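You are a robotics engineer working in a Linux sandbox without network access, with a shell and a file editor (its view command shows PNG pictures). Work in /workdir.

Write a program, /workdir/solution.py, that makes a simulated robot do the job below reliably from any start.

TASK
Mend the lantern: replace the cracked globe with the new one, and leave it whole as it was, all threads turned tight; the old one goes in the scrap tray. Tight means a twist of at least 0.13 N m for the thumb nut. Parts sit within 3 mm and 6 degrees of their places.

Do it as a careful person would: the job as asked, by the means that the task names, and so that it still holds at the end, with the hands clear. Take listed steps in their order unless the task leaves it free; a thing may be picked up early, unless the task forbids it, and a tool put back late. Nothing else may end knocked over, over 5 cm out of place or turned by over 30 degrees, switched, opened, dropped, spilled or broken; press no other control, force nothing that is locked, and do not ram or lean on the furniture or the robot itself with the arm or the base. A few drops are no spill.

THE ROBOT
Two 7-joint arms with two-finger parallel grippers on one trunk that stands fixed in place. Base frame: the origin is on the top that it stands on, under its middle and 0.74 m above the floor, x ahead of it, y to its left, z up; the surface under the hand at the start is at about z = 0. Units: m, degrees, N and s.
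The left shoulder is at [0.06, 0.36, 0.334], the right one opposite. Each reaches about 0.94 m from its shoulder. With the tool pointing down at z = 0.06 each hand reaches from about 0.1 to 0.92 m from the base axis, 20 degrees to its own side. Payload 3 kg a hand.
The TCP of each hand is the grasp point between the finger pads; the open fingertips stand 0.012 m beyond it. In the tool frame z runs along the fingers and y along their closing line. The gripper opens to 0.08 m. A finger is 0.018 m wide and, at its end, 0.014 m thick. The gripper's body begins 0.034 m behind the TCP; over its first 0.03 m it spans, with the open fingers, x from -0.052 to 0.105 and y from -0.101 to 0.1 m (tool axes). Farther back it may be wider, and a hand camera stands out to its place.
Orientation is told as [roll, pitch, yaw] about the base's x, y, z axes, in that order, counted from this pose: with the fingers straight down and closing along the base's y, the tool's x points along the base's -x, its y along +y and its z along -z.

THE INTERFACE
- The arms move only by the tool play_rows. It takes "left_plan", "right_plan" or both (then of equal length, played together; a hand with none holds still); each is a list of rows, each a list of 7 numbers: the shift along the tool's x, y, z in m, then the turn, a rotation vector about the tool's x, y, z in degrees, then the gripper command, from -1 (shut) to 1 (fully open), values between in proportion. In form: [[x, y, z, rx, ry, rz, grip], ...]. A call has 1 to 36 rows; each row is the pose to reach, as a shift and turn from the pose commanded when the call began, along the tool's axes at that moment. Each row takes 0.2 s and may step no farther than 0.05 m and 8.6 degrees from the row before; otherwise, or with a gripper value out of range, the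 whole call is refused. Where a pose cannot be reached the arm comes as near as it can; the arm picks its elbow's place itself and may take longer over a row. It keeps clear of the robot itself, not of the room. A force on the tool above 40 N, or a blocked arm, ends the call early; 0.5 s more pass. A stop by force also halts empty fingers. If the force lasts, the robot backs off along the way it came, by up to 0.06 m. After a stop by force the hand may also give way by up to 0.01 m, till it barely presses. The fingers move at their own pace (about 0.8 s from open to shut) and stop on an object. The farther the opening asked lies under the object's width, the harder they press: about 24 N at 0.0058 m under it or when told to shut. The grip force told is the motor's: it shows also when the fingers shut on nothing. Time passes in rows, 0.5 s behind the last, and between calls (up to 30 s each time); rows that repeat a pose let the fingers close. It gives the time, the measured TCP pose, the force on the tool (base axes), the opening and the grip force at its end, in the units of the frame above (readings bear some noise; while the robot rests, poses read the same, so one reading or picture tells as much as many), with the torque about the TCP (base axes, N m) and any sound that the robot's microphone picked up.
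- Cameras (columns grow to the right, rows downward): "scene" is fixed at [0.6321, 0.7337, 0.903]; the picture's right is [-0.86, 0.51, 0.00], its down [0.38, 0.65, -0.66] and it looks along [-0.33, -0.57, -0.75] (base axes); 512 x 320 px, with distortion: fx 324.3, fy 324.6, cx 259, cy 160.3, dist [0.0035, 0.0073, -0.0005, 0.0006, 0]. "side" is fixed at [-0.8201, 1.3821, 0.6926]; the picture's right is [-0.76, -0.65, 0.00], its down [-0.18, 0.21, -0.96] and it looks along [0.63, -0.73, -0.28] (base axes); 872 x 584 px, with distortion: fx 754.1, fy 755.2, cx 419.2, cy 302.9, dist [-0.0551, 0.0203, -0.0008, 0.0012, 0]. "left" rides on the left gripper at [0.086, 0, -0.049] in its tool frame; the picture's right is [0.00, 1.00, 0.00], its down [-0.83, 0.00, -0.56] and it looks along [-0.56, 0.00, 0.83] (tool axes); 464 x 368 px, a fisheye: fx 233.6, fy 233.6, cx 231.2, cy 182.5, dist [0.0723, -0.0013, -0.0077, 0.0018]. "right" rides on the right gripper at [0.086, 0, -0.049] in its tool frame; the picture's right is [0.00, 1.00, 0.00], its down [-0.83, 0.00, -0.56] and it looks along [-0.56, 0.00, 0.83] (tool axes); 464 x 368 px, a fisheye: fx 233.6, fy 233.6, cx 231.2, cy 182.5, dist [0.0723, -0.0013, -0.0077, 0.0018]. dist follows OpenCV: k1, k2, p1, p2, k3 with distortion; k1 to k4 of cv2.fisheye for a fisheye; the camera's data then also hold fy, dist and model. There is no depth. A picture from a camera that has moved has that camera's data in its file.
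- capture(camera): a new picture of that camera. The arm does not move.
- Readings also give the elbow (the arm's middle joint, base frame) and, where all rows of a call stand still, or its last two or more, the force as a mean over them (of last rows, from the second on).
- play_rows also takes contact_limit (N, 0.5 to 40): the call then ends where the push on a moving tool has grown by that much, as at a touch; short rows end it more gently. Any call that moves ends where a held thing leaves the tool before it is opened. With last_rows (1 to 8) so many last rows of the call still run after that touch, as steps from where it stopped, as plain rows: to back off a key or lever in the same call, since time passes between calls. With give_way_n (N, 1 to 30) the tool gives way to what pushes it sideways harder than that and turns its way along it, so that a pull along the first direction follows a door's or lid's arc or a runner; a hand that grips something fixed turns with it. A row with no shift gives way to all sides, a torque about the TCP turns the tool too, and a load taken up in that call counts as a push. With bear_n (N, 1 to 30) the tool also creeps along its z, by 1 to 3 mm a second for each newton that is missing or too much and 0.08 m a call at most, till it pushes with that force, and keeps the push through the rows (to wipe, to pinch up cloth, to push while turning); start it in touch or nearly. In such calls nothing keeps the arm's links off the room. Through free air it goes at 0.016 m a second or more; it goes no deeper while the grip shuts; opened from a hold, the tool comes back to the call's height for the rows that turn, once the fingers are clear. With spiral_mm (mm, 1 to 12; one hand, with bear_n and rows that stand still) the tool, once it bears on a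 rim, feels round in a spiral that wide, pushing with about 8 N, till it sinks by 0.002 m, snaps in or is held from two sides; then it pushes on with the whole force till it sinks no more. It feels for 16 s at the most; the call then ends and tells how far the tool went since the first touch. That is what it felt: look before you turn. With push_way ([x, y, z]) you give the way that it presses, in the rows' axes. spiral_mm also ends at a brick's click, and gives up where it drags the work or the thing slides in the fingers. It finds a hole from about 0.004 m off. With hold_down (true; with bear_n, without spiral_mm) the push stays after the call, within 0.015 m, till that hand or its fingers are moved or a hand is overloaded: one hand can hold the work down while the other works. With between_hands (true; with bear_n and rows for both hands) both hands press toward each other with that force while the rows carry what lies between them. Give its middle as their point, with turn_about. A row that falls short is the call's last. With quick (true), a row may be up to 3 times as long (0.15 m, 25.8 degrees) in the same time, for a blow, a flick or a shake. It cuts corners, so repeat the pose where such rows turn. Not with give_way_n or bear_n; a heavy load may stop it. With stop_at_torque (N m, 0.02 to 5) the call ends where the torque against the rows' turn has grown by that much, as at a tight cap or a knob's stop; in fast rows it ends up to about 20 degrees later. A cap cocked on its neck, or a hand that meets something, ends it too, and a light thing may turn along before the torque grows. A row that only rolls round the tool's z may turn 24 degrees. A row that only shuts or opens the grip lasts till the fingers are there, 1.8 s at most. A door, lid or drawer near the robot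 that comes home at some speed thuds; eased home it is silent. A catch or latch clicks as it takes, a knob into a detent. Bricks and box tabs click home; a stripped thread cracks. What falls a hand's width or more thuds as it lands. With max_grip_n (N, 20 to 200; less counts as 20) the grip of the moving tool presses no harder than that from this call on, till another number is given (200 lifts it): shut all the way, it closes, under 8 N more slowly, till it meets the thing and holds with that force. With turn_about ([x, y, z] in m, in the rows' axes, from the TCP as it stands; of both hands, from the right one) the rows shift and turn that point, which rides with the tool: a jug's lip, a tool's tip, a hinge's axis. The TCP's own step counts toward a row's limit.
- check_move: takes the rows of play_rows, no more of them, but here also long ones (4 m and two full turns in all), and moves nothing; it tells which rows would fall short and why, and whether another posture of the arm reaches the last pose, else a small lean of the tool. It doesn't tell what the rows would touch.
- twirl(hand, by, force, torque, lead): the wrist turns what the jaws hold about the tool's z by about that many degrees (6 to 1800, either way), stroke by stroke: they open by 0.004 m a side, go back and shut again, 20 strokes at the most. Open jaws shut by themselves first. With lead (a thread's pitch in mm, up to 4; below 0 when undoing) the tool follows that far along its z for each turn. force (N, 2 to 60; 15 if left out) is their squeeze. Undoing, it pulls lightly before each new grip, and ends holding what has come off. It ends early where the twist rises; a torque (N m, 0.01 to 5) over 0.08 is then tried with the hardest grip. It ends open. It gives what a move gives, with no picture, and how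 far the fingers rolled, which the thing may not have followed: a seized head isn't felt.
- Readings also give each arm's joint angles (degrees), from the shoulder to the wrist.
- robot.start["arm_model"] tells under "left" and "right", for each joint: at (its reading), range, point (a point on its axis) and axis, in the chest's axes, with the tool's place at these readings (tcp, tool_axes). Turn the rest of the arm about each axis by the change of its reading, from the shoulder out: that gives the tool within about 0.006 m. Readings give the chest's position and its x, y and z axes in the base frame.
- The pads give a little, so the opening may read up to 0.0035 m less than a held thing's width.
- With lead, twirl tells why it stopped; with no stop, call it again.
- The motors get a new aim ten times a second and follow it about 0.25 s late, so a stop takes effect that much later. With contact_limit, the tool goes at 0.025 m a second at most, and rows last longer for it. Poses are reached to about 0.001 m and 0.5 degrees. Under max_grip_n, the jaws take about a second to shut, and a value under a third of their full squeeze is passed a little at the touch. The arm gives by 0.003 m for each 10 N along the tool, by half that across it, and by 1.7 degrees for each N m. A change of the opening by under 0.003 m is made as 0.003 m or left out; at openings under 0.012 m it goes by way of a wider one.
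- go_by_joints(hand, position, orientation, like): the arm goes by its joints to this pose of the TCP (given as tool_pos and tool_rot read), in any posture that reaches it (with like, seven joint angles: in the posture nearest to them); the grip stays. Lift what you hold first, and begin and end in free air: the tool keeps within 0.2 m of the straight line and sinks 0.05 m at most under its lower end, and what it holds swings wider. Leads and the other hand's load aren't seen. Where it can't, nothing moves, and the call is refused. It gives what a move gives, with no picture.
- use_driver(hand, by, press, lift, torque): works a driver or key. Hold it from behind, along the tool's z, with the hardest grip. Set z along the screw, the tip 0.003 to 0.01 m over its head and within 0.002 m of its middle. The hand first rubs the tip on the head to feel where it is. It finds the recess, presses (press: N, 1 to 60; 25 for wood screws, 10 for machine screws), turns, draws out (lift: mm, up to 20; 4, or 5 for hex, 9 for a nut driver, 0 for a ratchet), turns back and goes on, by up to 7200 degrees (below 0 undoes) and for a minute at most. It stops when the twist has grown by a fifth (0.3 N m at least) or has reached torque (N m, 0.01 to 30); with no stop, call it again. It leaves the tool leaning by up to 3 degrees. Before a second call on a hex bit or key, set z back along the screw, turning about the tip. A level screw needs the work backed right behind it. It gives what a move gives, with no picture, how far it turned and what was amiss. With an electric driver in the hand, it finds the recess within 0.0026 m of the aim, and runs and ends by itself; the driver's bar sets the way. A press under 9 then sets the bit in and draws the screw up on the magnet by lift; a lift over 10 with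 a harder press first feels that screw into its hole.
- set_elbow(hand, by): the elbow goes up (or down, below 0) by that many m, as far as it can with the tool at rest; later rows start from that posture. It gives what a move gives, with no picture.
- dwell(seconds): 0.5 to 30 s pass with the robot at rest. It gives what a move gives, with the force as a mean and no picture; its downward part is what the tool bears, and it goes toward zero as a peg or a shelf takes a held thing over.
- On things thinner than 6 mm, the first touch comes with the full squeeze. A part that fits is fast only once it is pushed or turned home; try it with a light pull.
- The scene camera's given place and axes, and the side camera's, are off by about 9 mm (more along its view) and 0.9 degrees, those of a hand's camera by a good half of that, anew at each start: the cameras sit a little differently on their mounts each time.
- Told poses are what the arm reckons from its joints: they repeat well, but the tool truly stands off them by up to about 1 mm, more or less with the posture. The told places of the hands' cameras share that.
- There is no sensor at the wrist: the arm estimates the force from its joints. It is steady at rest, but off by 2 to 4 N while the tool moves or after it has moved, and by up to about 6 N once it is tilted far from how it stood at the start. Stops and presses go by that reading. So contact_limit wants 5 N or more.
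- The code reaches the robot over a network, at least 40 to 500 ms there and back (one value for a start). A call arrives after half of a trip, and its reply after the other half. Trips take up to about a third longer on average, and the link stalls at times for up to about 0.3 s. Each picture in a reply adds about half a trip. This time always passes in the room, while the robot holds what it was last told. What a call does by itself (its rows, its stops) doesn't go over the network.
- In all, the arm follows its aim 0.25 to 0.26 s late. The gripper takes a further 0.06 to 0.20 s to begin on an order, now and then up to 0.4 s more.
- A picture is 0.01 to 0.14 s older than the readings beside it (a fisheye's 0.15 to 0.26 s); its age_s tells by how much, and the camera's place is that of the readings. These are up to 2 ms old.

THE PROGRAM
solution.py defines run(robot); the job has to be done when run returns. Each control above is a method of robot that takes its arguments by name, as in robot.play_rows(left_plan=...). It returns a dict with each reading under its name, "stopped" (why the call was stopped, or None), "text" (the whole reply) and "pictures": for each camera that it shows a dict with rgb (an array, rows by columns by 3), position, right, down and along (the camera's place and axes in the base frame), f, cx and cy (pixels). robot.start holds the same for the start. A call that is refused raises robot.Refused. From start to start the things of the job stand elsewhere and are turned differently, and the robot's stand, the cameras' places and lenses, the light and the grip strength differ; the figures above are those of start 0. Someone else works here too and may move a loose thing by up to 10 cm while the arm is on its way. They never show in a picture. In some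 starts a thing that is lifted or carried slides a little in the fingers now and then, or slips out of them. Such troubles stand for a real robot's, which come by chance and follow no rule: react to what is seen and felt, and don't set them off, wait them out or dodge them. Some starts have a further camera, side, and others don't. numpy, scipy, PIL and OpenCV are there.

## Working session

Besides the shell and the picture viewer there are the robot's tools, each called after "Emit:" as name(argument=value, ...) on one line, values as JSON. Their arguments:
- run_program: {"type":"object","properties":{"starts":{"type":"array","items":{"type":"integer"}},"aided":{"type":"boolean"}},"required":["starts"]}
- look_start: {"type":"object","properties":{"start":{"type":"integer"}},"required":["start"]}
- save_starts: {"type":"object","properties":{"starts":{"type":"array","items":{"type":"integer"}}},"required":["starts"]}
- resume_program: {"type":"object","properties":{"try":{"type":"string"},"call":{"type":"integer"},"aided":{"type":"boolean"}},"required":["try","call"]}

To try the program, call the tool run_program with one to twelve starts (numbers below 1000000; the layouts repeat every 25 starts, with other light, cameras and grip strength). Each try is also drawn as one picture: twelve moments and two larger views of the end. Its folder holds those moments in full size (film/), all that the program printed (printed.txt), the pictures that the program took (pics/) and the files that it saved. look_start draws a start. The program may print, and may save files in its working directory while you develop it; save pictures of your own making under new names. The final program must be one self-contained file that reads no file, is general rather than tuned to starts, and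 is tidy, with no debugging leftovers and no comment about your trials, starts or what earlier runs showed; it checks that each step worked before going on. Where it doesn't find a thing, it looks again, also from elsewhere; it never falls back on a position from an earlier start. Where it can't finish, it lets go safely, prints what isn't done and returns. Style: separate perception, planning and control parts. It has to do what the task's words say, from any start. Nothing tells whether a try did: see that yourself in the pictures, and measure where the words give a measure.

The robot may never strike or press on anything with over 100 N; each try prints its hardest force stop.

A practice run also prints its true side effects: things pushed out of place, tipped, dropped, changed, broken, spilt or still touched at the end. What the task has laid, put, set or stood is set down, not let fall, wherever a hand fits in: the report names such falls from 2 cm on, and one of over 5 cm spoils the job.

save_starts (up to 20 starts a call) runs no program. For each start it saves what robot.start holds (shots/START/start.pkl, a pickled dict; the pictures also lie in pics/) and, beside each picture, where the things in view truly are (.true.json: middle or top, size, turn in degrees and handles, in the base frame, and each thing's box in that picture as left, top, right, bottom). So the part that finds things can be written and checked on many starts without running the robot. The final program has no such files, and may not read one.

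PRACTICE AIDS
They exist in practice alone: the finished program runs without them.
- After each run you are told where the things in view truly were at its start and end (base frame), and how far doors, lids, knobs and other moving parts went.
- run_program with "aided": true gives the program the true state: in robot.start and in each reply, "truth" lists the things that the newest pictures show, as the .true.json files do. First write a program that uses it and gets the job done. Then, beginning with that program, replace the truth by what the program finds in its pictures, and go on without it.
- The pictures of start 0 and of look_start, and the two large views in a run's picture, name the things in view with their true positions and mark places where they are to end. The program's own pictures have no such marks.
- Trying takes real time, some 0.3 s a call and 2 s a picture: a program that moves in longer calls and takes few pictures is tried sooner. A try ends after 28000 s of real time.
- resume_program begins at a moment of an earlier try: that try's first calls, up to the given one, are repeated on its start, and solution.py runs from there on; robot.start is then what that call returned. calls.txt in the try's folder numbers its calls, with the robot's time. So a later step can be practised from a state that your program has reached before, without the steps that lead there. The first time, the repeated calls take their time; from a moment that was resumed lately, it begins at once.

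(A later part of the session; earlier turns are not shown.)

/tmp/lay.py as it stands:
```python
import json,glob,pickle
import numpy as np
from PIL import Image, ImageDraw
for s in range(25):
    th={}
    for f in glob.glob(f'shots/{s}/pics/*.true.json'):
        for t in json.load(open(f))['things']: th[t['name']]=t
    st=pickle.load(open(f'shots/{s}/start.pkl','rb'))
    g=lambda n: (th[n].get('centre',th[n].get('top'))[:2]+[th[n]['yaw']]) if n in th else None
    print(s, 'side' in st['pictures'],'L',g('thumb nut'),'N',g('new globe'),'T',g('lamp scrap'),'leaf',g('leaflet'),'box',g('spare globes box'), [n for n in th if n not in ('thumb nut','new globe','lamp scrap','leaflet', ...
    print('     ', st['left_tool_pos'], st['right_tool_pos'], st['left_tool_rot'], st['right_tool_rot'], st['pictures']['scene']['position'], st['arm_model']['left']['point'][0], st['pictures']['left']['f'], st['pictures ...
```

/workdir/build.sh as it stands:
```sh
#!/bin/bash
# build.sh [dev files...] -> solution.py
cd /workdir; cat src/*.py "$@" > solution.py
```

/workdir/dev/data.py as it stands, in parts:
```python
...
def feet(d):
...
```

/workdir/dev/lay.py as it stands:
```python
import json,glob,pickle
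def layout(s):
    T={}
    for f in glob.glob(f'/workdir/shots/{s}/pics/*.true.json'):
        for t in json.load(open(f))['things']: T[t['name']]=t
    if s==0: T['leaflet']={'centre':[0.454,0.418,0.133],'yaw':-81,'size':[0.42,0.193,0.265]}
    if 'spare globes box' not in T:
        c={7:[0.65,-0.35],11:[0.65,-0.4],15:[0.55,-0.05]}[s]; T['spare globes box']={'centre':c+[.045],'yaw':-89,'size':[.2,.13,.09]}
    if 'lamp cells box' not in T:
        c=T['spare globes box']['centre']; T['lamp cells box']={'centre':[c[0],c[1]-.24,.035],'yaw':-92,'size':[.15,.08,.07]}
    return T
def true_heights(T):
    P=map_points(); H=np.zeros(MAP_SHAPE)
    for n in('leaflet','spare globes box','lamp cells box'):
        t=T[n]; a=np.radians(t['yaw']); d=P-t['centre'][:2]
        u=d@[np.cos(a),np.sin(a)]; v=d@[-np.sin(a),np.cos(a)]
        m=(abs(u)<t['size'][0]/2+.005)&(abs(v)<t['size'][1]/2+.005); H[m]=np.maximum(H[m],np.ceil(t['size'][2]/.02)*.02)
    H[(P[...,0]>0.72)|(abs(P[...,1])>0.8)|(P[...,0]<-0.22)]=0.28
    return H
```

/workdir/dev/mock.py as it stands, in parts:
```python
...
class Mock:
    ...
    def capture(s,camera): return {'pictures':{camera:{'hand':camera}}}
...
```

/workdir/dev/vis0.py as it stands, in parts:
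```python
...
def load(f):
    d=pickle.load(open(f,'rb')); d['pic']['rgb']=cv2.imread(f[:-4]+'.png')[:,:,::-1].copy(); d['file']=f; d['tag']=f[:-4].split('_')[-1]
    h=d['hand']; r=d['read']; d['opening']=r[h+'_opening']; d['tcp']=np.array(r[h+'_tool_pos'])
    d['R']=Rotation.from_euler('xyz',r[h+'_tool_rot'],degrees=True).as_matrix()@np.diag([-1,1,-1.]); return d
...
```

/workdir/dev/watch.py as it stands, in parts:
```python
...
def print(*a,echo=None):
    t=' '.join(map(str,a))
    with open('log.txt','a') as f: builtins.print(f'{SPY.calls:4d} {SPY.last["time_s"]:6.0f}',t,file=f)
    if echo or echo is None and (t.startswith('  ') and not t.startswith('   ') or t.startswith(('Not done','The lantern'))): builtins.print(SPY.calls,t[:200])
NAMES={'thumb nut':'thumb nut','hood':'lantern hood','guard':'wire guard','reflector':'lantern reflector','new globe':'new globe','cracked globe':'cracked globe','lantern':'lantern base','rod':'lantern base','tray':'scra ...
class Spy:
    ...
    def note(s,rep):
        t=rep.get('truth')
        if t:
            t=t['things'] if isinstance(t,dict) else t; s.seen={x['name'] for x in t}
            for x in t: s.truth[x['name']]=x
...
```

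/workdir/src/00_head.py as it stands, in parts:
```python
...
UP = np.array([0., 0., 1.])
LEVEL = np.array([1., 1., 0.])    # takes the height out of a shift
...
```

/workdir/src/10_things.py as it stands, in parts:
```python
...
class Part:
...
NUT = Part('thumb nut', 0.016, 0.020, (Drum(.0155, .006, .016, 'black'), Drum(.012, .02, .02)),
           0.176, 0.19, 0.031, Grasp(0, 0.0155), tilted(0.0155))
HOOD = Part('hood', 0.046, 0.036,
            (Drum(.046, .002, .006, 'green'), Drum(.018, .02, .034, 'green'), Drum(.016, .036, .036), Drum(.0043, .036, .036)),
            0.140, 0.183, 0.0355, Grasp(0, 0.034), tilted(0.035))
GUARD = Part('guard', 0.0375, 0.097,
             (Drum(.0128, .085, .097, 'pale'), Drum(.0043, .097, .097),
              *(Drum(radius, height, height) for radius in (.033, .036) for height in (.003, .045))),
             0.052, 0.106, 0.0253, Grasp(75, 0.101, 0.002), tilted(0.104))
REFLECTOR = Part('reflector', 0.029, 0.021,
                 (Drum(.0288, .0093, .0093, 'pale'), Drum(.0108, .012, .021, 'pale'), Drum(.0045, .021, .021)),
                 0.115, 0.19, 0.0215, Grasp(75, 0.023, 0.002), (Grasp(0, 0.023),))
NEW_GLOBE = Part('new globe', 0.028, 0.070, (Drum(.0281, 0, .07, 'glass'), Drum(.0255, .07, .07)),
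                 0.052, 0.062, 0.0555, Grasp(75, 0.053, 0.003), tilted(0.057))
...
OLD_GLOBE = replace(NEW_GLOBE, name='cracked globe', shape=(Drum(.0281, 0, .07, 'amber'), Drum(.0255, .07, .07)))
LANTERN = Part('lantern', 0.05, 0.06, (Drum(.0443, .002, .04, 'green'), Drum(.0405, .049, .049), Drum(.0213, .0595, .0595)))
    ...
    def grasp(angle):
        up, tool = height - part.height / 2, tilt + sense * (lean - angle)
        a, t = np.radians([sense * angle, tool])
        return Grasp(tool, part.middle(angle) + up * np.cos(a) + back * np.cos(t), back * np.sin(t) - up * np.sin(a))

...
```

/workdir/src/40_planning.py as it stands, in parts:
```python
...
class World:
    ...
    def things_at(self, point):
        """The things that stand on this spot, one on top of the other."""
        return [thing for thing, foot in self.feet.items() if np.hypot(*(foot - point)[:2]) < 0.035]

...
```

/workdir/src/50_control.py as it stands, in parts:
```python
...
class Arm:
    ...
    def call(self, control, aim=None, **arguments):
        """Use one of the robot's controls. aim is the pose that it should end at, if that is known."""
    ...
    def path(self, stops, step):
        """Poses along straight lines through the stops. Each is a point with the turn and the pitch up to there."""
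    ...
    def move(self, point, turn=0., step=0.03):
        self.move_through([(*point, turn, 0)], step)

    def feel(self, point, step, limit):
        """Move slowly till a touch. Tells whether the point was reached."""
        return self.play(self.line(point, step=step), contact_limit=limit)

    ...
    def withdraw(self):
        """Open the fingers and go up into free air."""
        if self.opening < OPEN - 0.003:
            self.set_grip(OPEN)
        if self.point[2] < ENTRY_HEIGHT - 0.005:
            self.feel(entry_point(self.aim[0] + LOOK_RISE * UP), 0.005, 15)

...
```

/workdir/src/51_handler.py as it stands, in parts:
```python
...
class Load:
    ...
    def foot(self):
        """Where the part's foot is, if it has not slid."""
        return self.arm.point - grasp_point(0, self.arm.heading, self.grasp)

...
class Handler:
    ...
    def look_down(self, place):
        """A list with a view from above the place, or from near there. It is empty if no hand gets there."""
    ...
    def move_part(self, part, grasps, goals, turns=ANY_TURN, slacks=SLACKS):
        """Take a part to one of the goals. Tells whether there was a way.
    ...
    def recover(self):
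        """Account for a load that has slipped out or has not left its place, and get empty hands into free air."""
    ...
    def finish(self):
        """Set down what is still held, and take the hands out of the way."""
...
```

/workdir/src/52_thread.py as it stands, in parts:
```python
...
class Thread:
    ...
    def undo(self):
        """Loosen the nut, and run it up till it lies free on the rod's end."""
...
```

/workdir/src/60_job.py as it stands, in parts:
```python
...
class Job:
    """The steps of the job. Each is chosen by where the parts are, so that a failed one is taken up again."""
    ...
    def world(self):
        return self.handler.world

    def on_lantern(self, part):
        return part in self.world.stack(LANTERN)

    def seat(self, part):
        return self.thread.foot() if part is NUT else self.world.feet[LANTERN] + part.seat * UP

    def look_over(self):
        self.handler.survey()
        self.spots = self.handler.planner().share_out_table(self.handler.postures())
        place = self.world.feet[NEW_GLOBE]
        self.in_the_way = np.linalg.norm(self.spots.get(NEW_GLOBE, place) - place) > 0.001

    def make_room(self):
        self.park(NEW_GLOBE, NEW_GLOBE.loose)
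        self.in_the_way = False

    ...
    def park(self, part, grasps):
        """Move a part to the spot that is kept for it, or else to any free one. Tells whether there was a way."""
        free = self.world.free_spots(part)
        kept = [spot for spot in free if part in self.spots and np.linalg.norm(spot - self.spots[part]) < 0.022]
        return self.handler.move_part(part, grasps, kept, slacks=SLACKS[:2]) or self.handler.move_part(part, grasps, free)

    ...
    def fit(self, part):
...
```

View /workdir/pics/m.png

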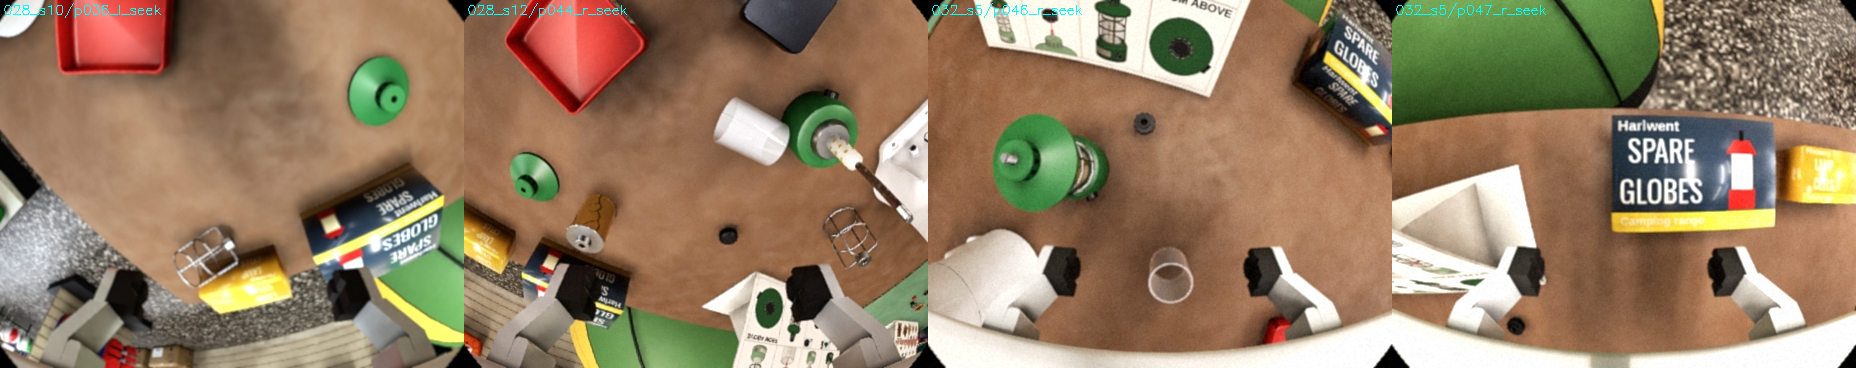

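```bash
cd /workdir/dev; python3 - <<'E'
import pickle
d=pickle.load(open('../runs/028_start10/p036_l_seek.pkl','rb')); print(d['truth']['wire guard'])
d=pickle.load(open('../runs/028_start12/p044_r_seek.pkl','rb')); print(d['truth']['new globe']); print(d['truth'].keys())
E
cat ../src/20_kinematics.py | sed -n 1,75p; cat mock.py | head -120
```

```text
{'name': 'wire guard', 'centre': [0.565, -0.36, 0.035], 'size': [0.075, 0.075, 0.097], 'yaw': -87.0, 'tilt': 105, 'foot_top_z': [-0.014, 0.084]}
{'name': 'new globe', 'centre': [0.158, 0.063, 0.028], 'size': [0.056, 0.056, 0.07], 'yaw': -176.0, 'tilt': 90, 'foot_top_z': [-0.012, 0.068]}
dict_keys(['lantern base', 'new globe', 'lantern reflector', 'wire guard', 'lantern hood', 'thumb nut', 'cracked globe', 'lamp scrap', 'leaflet', 'spare globes box', 'lamp cells box', 'scrap tray'])
# ---------------------------------------------------------------- kinematics

# The left arm is the mirror image of the right one, so one chain serves for both.
MIRROR = {'left': np.array([1., -1., 1.]), 'right': np.array([1., 1., 1.])}
ARM_FOOT = np.array([0.06, -0.36, 0.])
LINKS = ((0, 0.334, 0), (0, 0, -1), (0, 0.316, 1), (0.0825, 0, 1),
         (-0.0825, 0.384, -1), (0, 0, 1), (0.088, 0, 1), (0, 0.207, 0))   # length, offset, twist
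JOINT_SIGN = np.array([1., 1., 1., -1., 1., -1., 1.])
JOINT_ZERO = np.array([0., 0., 0., 0., 0., 180., 45.])
JOINT_MIN = np.array([-164., -99., -164., 6., -164., -33., -209.])
JOINT_MAX = np.array([164., 99., 164., 174., 164., 179., 119.])
REST = np.array([-90., 3., 0., 103., 0., 105., 0.])
FINGERS_DOWN = np.diag([-1., 1., -1.])

# Balls that cover the arm: link, place in the link's frame, radius. Link 7 is the tool.
BALLS = np.array(
    [(0, 0, 0, -0.17, .065), (0, 0, 0, -0.11, .062), (0, 0, -0.03, -0.04, .06), (0, 0, -0.075, 0, .062),
     (1, 0, 0, 0.075, .062), (1, 0, 0, 0.02, .06), (1, 0, -0.06, 0.03, .06), (1, 0, -0.12, 0, .06),
     (1, 0, -0.17, 0, .06), (2, 0, 0, -0.11, .06), (2, 0, 0, -0.06, .06), (2, 0.04, 0.03, -0.02, .055),
     (2, 0.0825, 0.06, 0, .058), (2, 0.0825, 0.02, 0, .056), (3, 0, 0, 0.06, .058), (3, 0, 0, 0.02, .056),
     (3, -0.04, 0.03, 0.03, .055), (3, -0.0825, 0.06, 0, .058), (3, -0.0825, 0.11, 0, .058),
     (4, 0, 0, -0.23, .058), (4, 0, 0.03, -0.19, .05), (4, 0, 0.06, -0.15, .042), (4, 0, 0.08, -0.10, .038),
     (4, 0, 0.085, -0.055, .042), (4, 0, 0.082, 0, .054), (4, 0, 0.03, 0, .052), (5, 0, 0, 0.003, .054),
     (5, 0.045, 0, 0, .047), (5, 0.088, 0.042, 0, .05), (5, 0.088, -0.01, 0, .05),
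     (6, 0, 0, 0.075, .05), (6, 0.045, 0.045, 0.085, .03), (6, 0.06, 0.06, 0.085, .022)]
    + [(7, 0, y, z, .034) for y in (-0.071, -0.036, 0, 0.036, 0.071) for z in (-0.064, -0.09)]
    + [(7, 0.086, 0, -0.056, .024), (7, 0.05, 0, -0.08, .018), (7, -0.036, 0, -0.062, .024)]
    + [(7, 0, y, z, r) for s in (-1, 1) for y, z, r in ((s * 0.047, 0.002, .013), (s * 0.062, -0.02, .016))])
BALL_LINK = BALLS[:, 0].astype(int)
BALL_RADIUS = BALLS[:, 4]
# The trunk, with the room that the robot keeps round it, as rounded blocks:
# back, front, middle (of |y|), half width, rounding, top.
TRUNK = ((-0.005, -0.005, 0, 0, 0.053, 0.08), (-0.095, 0.06, 0, 0.026, 0.008, 0.102),
         (-0.07, 0.06, 0.36, 0.075, 0.02, 0.025), (-0.025, 0.06, 0.36, 0, 0.08, 0.04),
         (-0.02, 0.06, 0.36, 0, 0.068, 0.10), (0.06, 0.06, 0.36, 0, 0.092, 0.17))


def level(heading):
    """The level unit vector with this heading."""
    a = np.radians(heading)
    return np.stack([np.cos(a), np.sin(a), np.zeros_like(a)], -1)


def wrapped(angle):
    return (angle + 180) % 360 - 180


def tool_axes(heading, tilt):
    """The tool with its fingers tilted toward the heading and its camera on the upper, far side."""
    ahead, t = level(heading), np.radians(tilt)[..., None]
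    x, z = np.cos(t) * ahead + np.sin(t) * UP, np.sin(t) * ahead - np.cos(t) * UP
    return np.stack([x, np.cross(z, x), z], -1)


def heading_of(axes):
    return np.degrees(np.arctan2(axes[0, 1], -axes[1, 1]))


def tilt_of(axes):
    return np.degrees(np.arctan2(axes[2, 0], -axes[2, 2]))


def link_frames(joints):
    """Origins (n, 8, 3) and axes (n, 8, 3, 3) of the right arm's links and tool."""
    angles = np.radians(np.atleast_2d(joints) * JOINT_SIGN + JOINT_ZERO)
    angles = np.column_stack([angles, np.full(len(angles), np.radians(135.))])
    cos, sin = np.cos(angles)[:, :, None], np.sin(angles)[:, :, None]
    origins, axes = np.empty((len(angles), 8, 3)), np.empty((len(angles), 8, 3, 3))
    origin, (x, y, z) = ARM_FOOT, np.eye(3)
    for i, (length, offset, twist) in enumerate(LINKS):
        if twist:
            y, z = twist * z, -twist * y
        origin = origin + length * x + offset * z
        x, y = cos[:, i] * x + sin[:, i] * y, cos[:, i] * y - sin[:, i] * x
        origins[:, i], axes[:, i, :, 0], axes[:, i, :, 1], axes[:, i, :, 2] = origin, x, y, z
# kinematic mock of the robot with a true-state Sight; python3 mock.py seed noise starts...
import glob,sys,json,pickle,traceback,builtins
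exec(''.join(open(f).read() for f in sorted(glob.glob('/workdir/src/*.py'))))
exec(open('lay.py').read().split('def true_heights')[0])
MAPS=pickle.load(open('maps.pkl','rb'))
import types; clock=time.time; time=types.SimpleNamespace(sleep=lambda s:0)
def true_map(T):
    P=map_points(); H=np.zeros(MAP_SHAPE)
    for n in('leaflet','spare globes box','lamp cells box'):
        t=T[n]; a=np.radians(t['yaw']); d=P[...,:2]-t['centre'][:2]; u=d@[np.cos(a),np.sin(a)]; v=d@[-np.sin(a),np.cos(a)]
        m=(abs(u)<t['size'][0]/2+.005)&(abs(v)<t['size'][1]/2+.005); h=np.full(MAP_SHAPE,.12)
        if n=='leaflet': h=np.clip((v+.11)*3,0.04,.28)
        H[m]=np.maximum(H[m],np.ceil(h[m]/.02)*.02)
    top=(P[...,0]<.7)&(P[...,0]>-.12)&(P[...,1]<.7)&(P[...,1]>min(-.45,T.get('scrap tray',T.get('lamp scrap')).get('centre',T.get('lamp scrap',{}).get('top'))[1]-.17)); H[~top]=np.maximum(H[~top],.06); return H,top
class Mock:
    class Refused(Exception): pass
    def __init__(s,n,rng,noise):
        s.T=T=layout(n); s.rng=rng; s.noise=noise; s.map=MAPS.get(n) or true_map(T); st=pickle.load(open(f'/workdir/shots/{n}/start.pkl','rb'))
        s.q={h:np.array(st[h+'_joint angles']) for h in HANDS}; s.op={h:.08 for h in HANDS}; s.cmd={h:tool_pose(h,s.q[h]) for h in HANDS}
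        L=np.r_[T['thumb nut']['centre'][:2],0]; s.feet={p:L+p.seat*UP for p in WHOLE}; s.feet[NEW_GLOBE]=np.r_[T['new globe']['centre'][:2],0]
        t=T.get('scrap tray'); s.feet[TRAY]=np.r_[(t['centre'] if t else T['lamp scrap']['top'])[:2],0]
        s.held={}; s.undone=-25; s.tz=0; s.t=0; s.start=s.reply(); s.moved=s.slipped=False; s.calls=0
    def reply(s,stop=None):
        r={'stopped':stop,'text':''}
        for h in HANDS:
            p,A=tool_pose(h,s.q[h]); r.update({h+'_tool_pos':p,h+'_tool_rot':Rotation.from_matrix(A@FINGERS_DOWN).as_euler('xyz',degrees=True),h+'_joint angles':s.q[h].copy(),h+'_contact_force':[0,0,0],h+'_torque':[0,0,s.tz],h+'_opening':s.op[h]})
        return r
    def capture(s,camera): return {'pictures':{camera:{'hand':camera}}}
    def go_by_joints(s,hand,position,orientation,like): s.q[hand]=np.array(like); s.cmd[hand]=tool_pose(hand,s.q[hand]); s.t+=2; return s.reply()
    def floor(s,p,f):
        near=lambda q:q not in s.held and np.hypot(*(f-s.feet[q])[:2])<.004
        if near(LANTERN): return p.seat+(p is NUT)*LEAD*np.clip(s.undone,0,THREAD)
        if p is REFLECTOR and near(OLD_GLOBE): return .063
        return TRAY_FLOOR*(np.hypot(*(f-s.feet[TRAY])[:2])<.04)
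    def play_rows(s,left_plan=None,right_plan=None,contact_limit=None,**k):
        h='left' if left_plan else 'right'; o,A=s.cmd[h]; s.t+=.6; last=np.zeros(7); assert 0<len(left_plan or right_plan)<37
        for r in np.array(left_plan or right_plan):
            s.t+=.2; p=o+A@r[:3]; B=A@Rotation.from_rotvec(r[3:6],degrees=True).as_matrix(); B0=s.cmd[h][1]
            d=Rotation.from_matrix(B0.T@B).as_rotvec(degrees=True); assert np.linalg.norm(p-s.cmd[h][0])<.0501 and (np.linalg.norm(d)<8.6 or abs(d[2])<24 and np.linalg.norm(d[:2])<.01 and np.linalg.norm(p-s.cmd[h][0])<1e-5),(r,d)
            want=(r[6]+1)*.04; stop=None
            if s.held and want>.01:
                q=next(iter(s.held)); dz=s.floor(q,s.feet[q])-s.feet[q][2]
                if dz<-.003: print('   [drop]',q.name,dz)
                for x in s.held: s.feet[x]=s.feet[x]+dz*UP
                s.held={}; s.tz=0
            if not s.held:
                s.op[h]=want
                for q,f in s.feet.items():
                    if want<.01 and q.fit and np.hypot(*(p-f)[:2])<.006 and any(abs(p[2]-f[2]-g.height)<.002 for g in (q.fit,)+q.loose) and not(q is OLD_GLOBE and np.hypot(*(s.feet[GUARD]-f)[:2])<.01):
                        s.held={x:s.feet[x]-p for x in [q]+[REFLECTOR]*bool(q is OLD_GLOBE and np.hypot(*(s.feet[REFLECTOR]-f)[:2])<.01)}; s.op[h]=q.width; s.z0=f[2]; break
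            if s.held:
                q=next(iter(s.held)); f=p+s.held[q]; fl=s.floor(q,f)
                if q is NUT and fl>.1 and f[2]<.185: s.undone=min(THREAD,s.undone-d[2]); s.tz=.012*min(max(-s.undone,0),20)*np.sign(d[2]) if abs(d[2])>.1 else s.tz
                if f[2]<fl-1e-4 and contact_limit: p=p+(fl-f[2])*UP; stop='touch'
                for x,e in s.held.items(): s.feet[x]=p+e
                if s.noise and not s.slipped and f[2]>s.z0+.03 and s.rng.random()<.01:
                    s.slipped=True; print('   [slip]',q.name)
                    for x,e in s.held.items(): s.feet[x]=p+e+(fl-f[2])*UP
                    s.held={}; s.op[h]=0; stop='the held thing left the tool'
            j,miss,_=solve_ik(h,s.q[h][None],p[None],B[None],6); s.q[h]=j[0]; s.cmd[h]=(p,B)
            if miss[0]>.003: print('   [short]',miss)
            if stop: return s.reply(stop)
        return s.reply()
class Log(list):
    def __init__(s,f): s.f=open(f,'w'); s.t=clock()
    def append(s,l): list.append(s,l); s.f.write(f'{clock()-s.t:4.0f} {l}\n'); s.f.flush()
class Dummy:
    def without(s,p): return s
def patch(M):
    global table_top,clutter_heights,Sight,covered
    covered=lambda v,a:np.array(list(M.feet.values()))*LEVEL
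    table_top=lambda v:M.map[1]; clutter_heights=lambda v,t,f:M.map[0]
    class S:
        def __init__(s,p): pass
        def view(s,h,p,o=0): return Dummy()
        def search(s,v,st,a,o): p=next(iter(st)); return (M.feet[p]-st[p])*LEVEL
        def find(s,v,st,sh,o=(),g=0):
            p=min(st,key=lambda p:st[p][2])
            if M.noise and not M.moved and not M.held and M.rng.random()<(.002 if NUT in st and LANTERN in st else .06):
                W=World(*M.map).changed(M.feet); here=W.things_at(M.feet[p]); big=max(here,key=lambda p:p.radius)
                for _ in range(50):
                    d=M.rng.uniform(.04,.1)*level(M.rng.uniform(0,360)); f=M.feet[p]+d
                    if W.distance(f[None]*LEVEL+.03*UP)[0]>big.radius+.01 and all(np.hypot(*(f-g)[:2])>big.radius+q.radius+.02 for q,g in W.others(here)):
                        for q in here: M.feet[q]=M.feet[q]+d
                        M.moved=True; print('   [moved]',p.name,f.round(2)); break
            d=(M.feet[p]-st[p])*LEVEL; return d if abs(d).max()<.13 else None
        def shows(s,v,st,p): return np.linalg.norm(M.feet[p]-st[p])<.005
        def find_fallen(s,v,p,pl,le,g): return [(1,np.r_[M.feet[p],0,0])] if len(pl) and np.linalg.norm(pl-M.feet[p],axis=1).min()<.01 else []
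        def raised(s,v,st): return M.undone<THREAD
        def hold(s,v,st): p=next(iter(st)); return M.feet[p]-st[p],0.
    Sight=S
if __name__=='__main__':
    seed,noise=int(sys.argv[1]),int(sys.argv[2])
    for n in map(int,sys.argv[3:]):
        log=Log(f'/workdir/pics/mock_{seed}_{n}.txt'); print=lambda *a:log.append(' '.join(map(str,a))); M=Mock(n,np.random.default_rng(seed*100+n),noise); patch(M); t=clock()
        job=Job(M); job.handler.random=np.random.default_rng(seed); mp=Handler.take
        def take(part,plan): log.append(f'   {plan.hand} tilt {plan.grasp.tilt} hd {plan.heading} goal {plan.goal.round(2)} merit {plan.merit:.1f}'); mp(job.handler,part,plan)
        def carry(way): log.append(f'   merit high {way["high"]} turn {way["turn"]} effort {way["effort"]:.1f}'); Handler.carry(job.handler,way)
        job.handler.carry=carry
        def check_way(arm,point,turn=0.,**check):
            try: Handler.check_way(job.handler,arm,point,turn,**check)
            except Trouble:
                q=arm.joints[None]; W=job.handler.world
                for sh in np.linspace(0,1,5):
                    q,miss,fr=solve_ik(arm.hand,q,(arm.aim[0]+sh*(point-arm.aim[0]))[None],tool_axes(np.array([arm.heading+sh*turn]),np.array([arm.tilt])),2)
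                    b=arm_balls(arm.hand,q)[0][0]; d=(W.distance(b)-BALL_RADIUS)[4:]
                    log.append(f'   merit why {q.round()} miss {miss.round(4)} free {fr.round(4)} jr {joint_room(q).round()} room {W.clearance(arm.hand,q,**check).round(4)} field {d.min():.3f}@{d.argmin()+4} nothings {W.clearance(arm.hand,q,skip=list(W.feet)).round(4)}')
                log.append(f'   merit by {[x.name for x in traceback.extract_stack()][-5:]} {job.handler.attempt and job.handler.attempt[1].entry.round()}')
                raise
        job.handler.check_way=check_way
        job.handler.take=take
        try: job.run()
        except Exception: log.append('  CRASH '+traceback.format_exc()[-900:])
        builtins.print(n,f'cpu {clock()-t:.0f} t {M.t:.0f} nut {M.undone:.0f} spots {len(job.spots or ())} takes {sum(" tilt " in l for l in log)} high {sum("high True" in l for l in log)}',log[-1][:40],[l.strip() for l in log if l.startswith('  ') and 'merit' not in l][:7],flush=True)
```

```bash
cd /workdir; cat > dev/drop.py <<'E'
# experiment: open the fingers on purpose during carries, note how the parts come to rest
def drop_carry(H,way,rng):
    load,stops=H.load,way['stops']; arm=load.arm
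    if LANTERN in H.world.things_at(load.foot()):
        arm.feel(arm.aim[0]+.014*UP,.005,12); arm.move(stops[1,:3]); stops=stops[2:]
    poses=arm.path(stops,.04); L=H.world.feet[LANTERN]
    ok=[i for i,(p,a) in enumerate(poses) if p[2]-load.grasp.height>.12 and np.hypot(*(p-L)[:2])>.01]
    k=ok[rng.integers(len(ok))] if ok else len(poses)-1
    origin,axes=arm.aim; some=poses[:k+1]+[poses[k]]*3
    rows=[[*(axes.T@(p-origin)),*Rotation.from_matrix(axes.T@t).as_rotvec(degrees=True),-1 if i<k else 1] for i,(p,t) in enumerate(some)]
    arm.grip=1.; arm.call('play_rows',some[-1],**{arm.hand+'_plan':np.round(rows,6).tolist()})
    p=poses[k][0]; stack=list(load.stack); H.load=None; H.attempt=None; arm.withdraw(); SPY.dwell(seconds=2)
    for part in stack:
        place=p*LEVEL
        for _ in range(3):
            SPY.capture(camera='scene') if False else None
            H.look_down(place)
            if NAMES[part.name] not in SPY.seen: SPY.note(SPY.r.capture(camera='scene')); SPY.calls+=1
            t=SPY.truth[NAMES[part.name]]; c=np.array(t['centre'])
            if np.hypot(*(c-place)[:2])<.02: break
            place=c*LEVEL
            if c[2]<-.05: break
        print('  DROP',part.name,'from r',round(np.hypot(*(p-L)[:2]),2),'z',round(p[2]-load.grasp.height,2),'-> tilt',t['tilt'],'z',c[2],'r',round(np.hypot(*(c-L)[:2]),2),'went',round(np.hypot(*(c-p)[:2]),2),SPY.file,'' if NAMES[part.name] in SPY.seen else 'UNSEEN')
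        if c[2]<-.05: continue
        H.world.feet[part]=c-part.height/2*UP if t['tilt']<8 else c*LEVEL
        if t['tilt']>=8: H.world.lying[part]=0,t['tilt']
def run(robot):
    global SPY
    SPY=Spy(robot); J=SPY.job=Job(SPY); H=J.handler; rng=np.random.default_rng(int(robot.start['left_tool_pos'][0]*1e4))
    try:
        J.look_over()
        if J.in_the_way: J.make_room()
        J.thread.undo(); H.carry=lambda way:drop_carry(H,way,rng)
        for part in (NUT,HOOD,GUARD,OLD_GLOBE,NEW_GLOBE,REFLECTOR):
            for n in range(4):
                if part not in H.world.feet or part in H.world.lying or n>=2 and not J.on_lantern(part): break
                try:
                    if J.on_lantern(part): J.park(part,[part.fit])
                    elif part is REFLECTOR: H.move_part(part,part.loose,[H.world.feet[LANTERN]+.2*UP]) if H.world.feet[part][2]<.02 else J.fit(part)
                    else: H.move_part(part,[part.fit],[J.seat(part)])
                except Trouble as t: print('  ',part.name,t,echo=True); H.recover(); H.missing=[]
        H.finish()
    except Exception: print('CRASH',traceback.format_exc()[-900:],echo=True)
E
./build.sh dev/watch.py dev/drop.py; cd dev; (OMP_NUM_THREADS=1 timeout 500 python3 mock.py 1 0 22 &  OMP_NUM_THREADS=1 timeout 500 python3 mock.py 1 0 8; wait)
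```

```text
22 cpu 69 t 705 nut -34 spots 5 takes 11 high 4 The lantern is mended. []
8 cpu 166 t 917 nut -34 spots 5 takes 10 high 6 The lantern is mended. []
```

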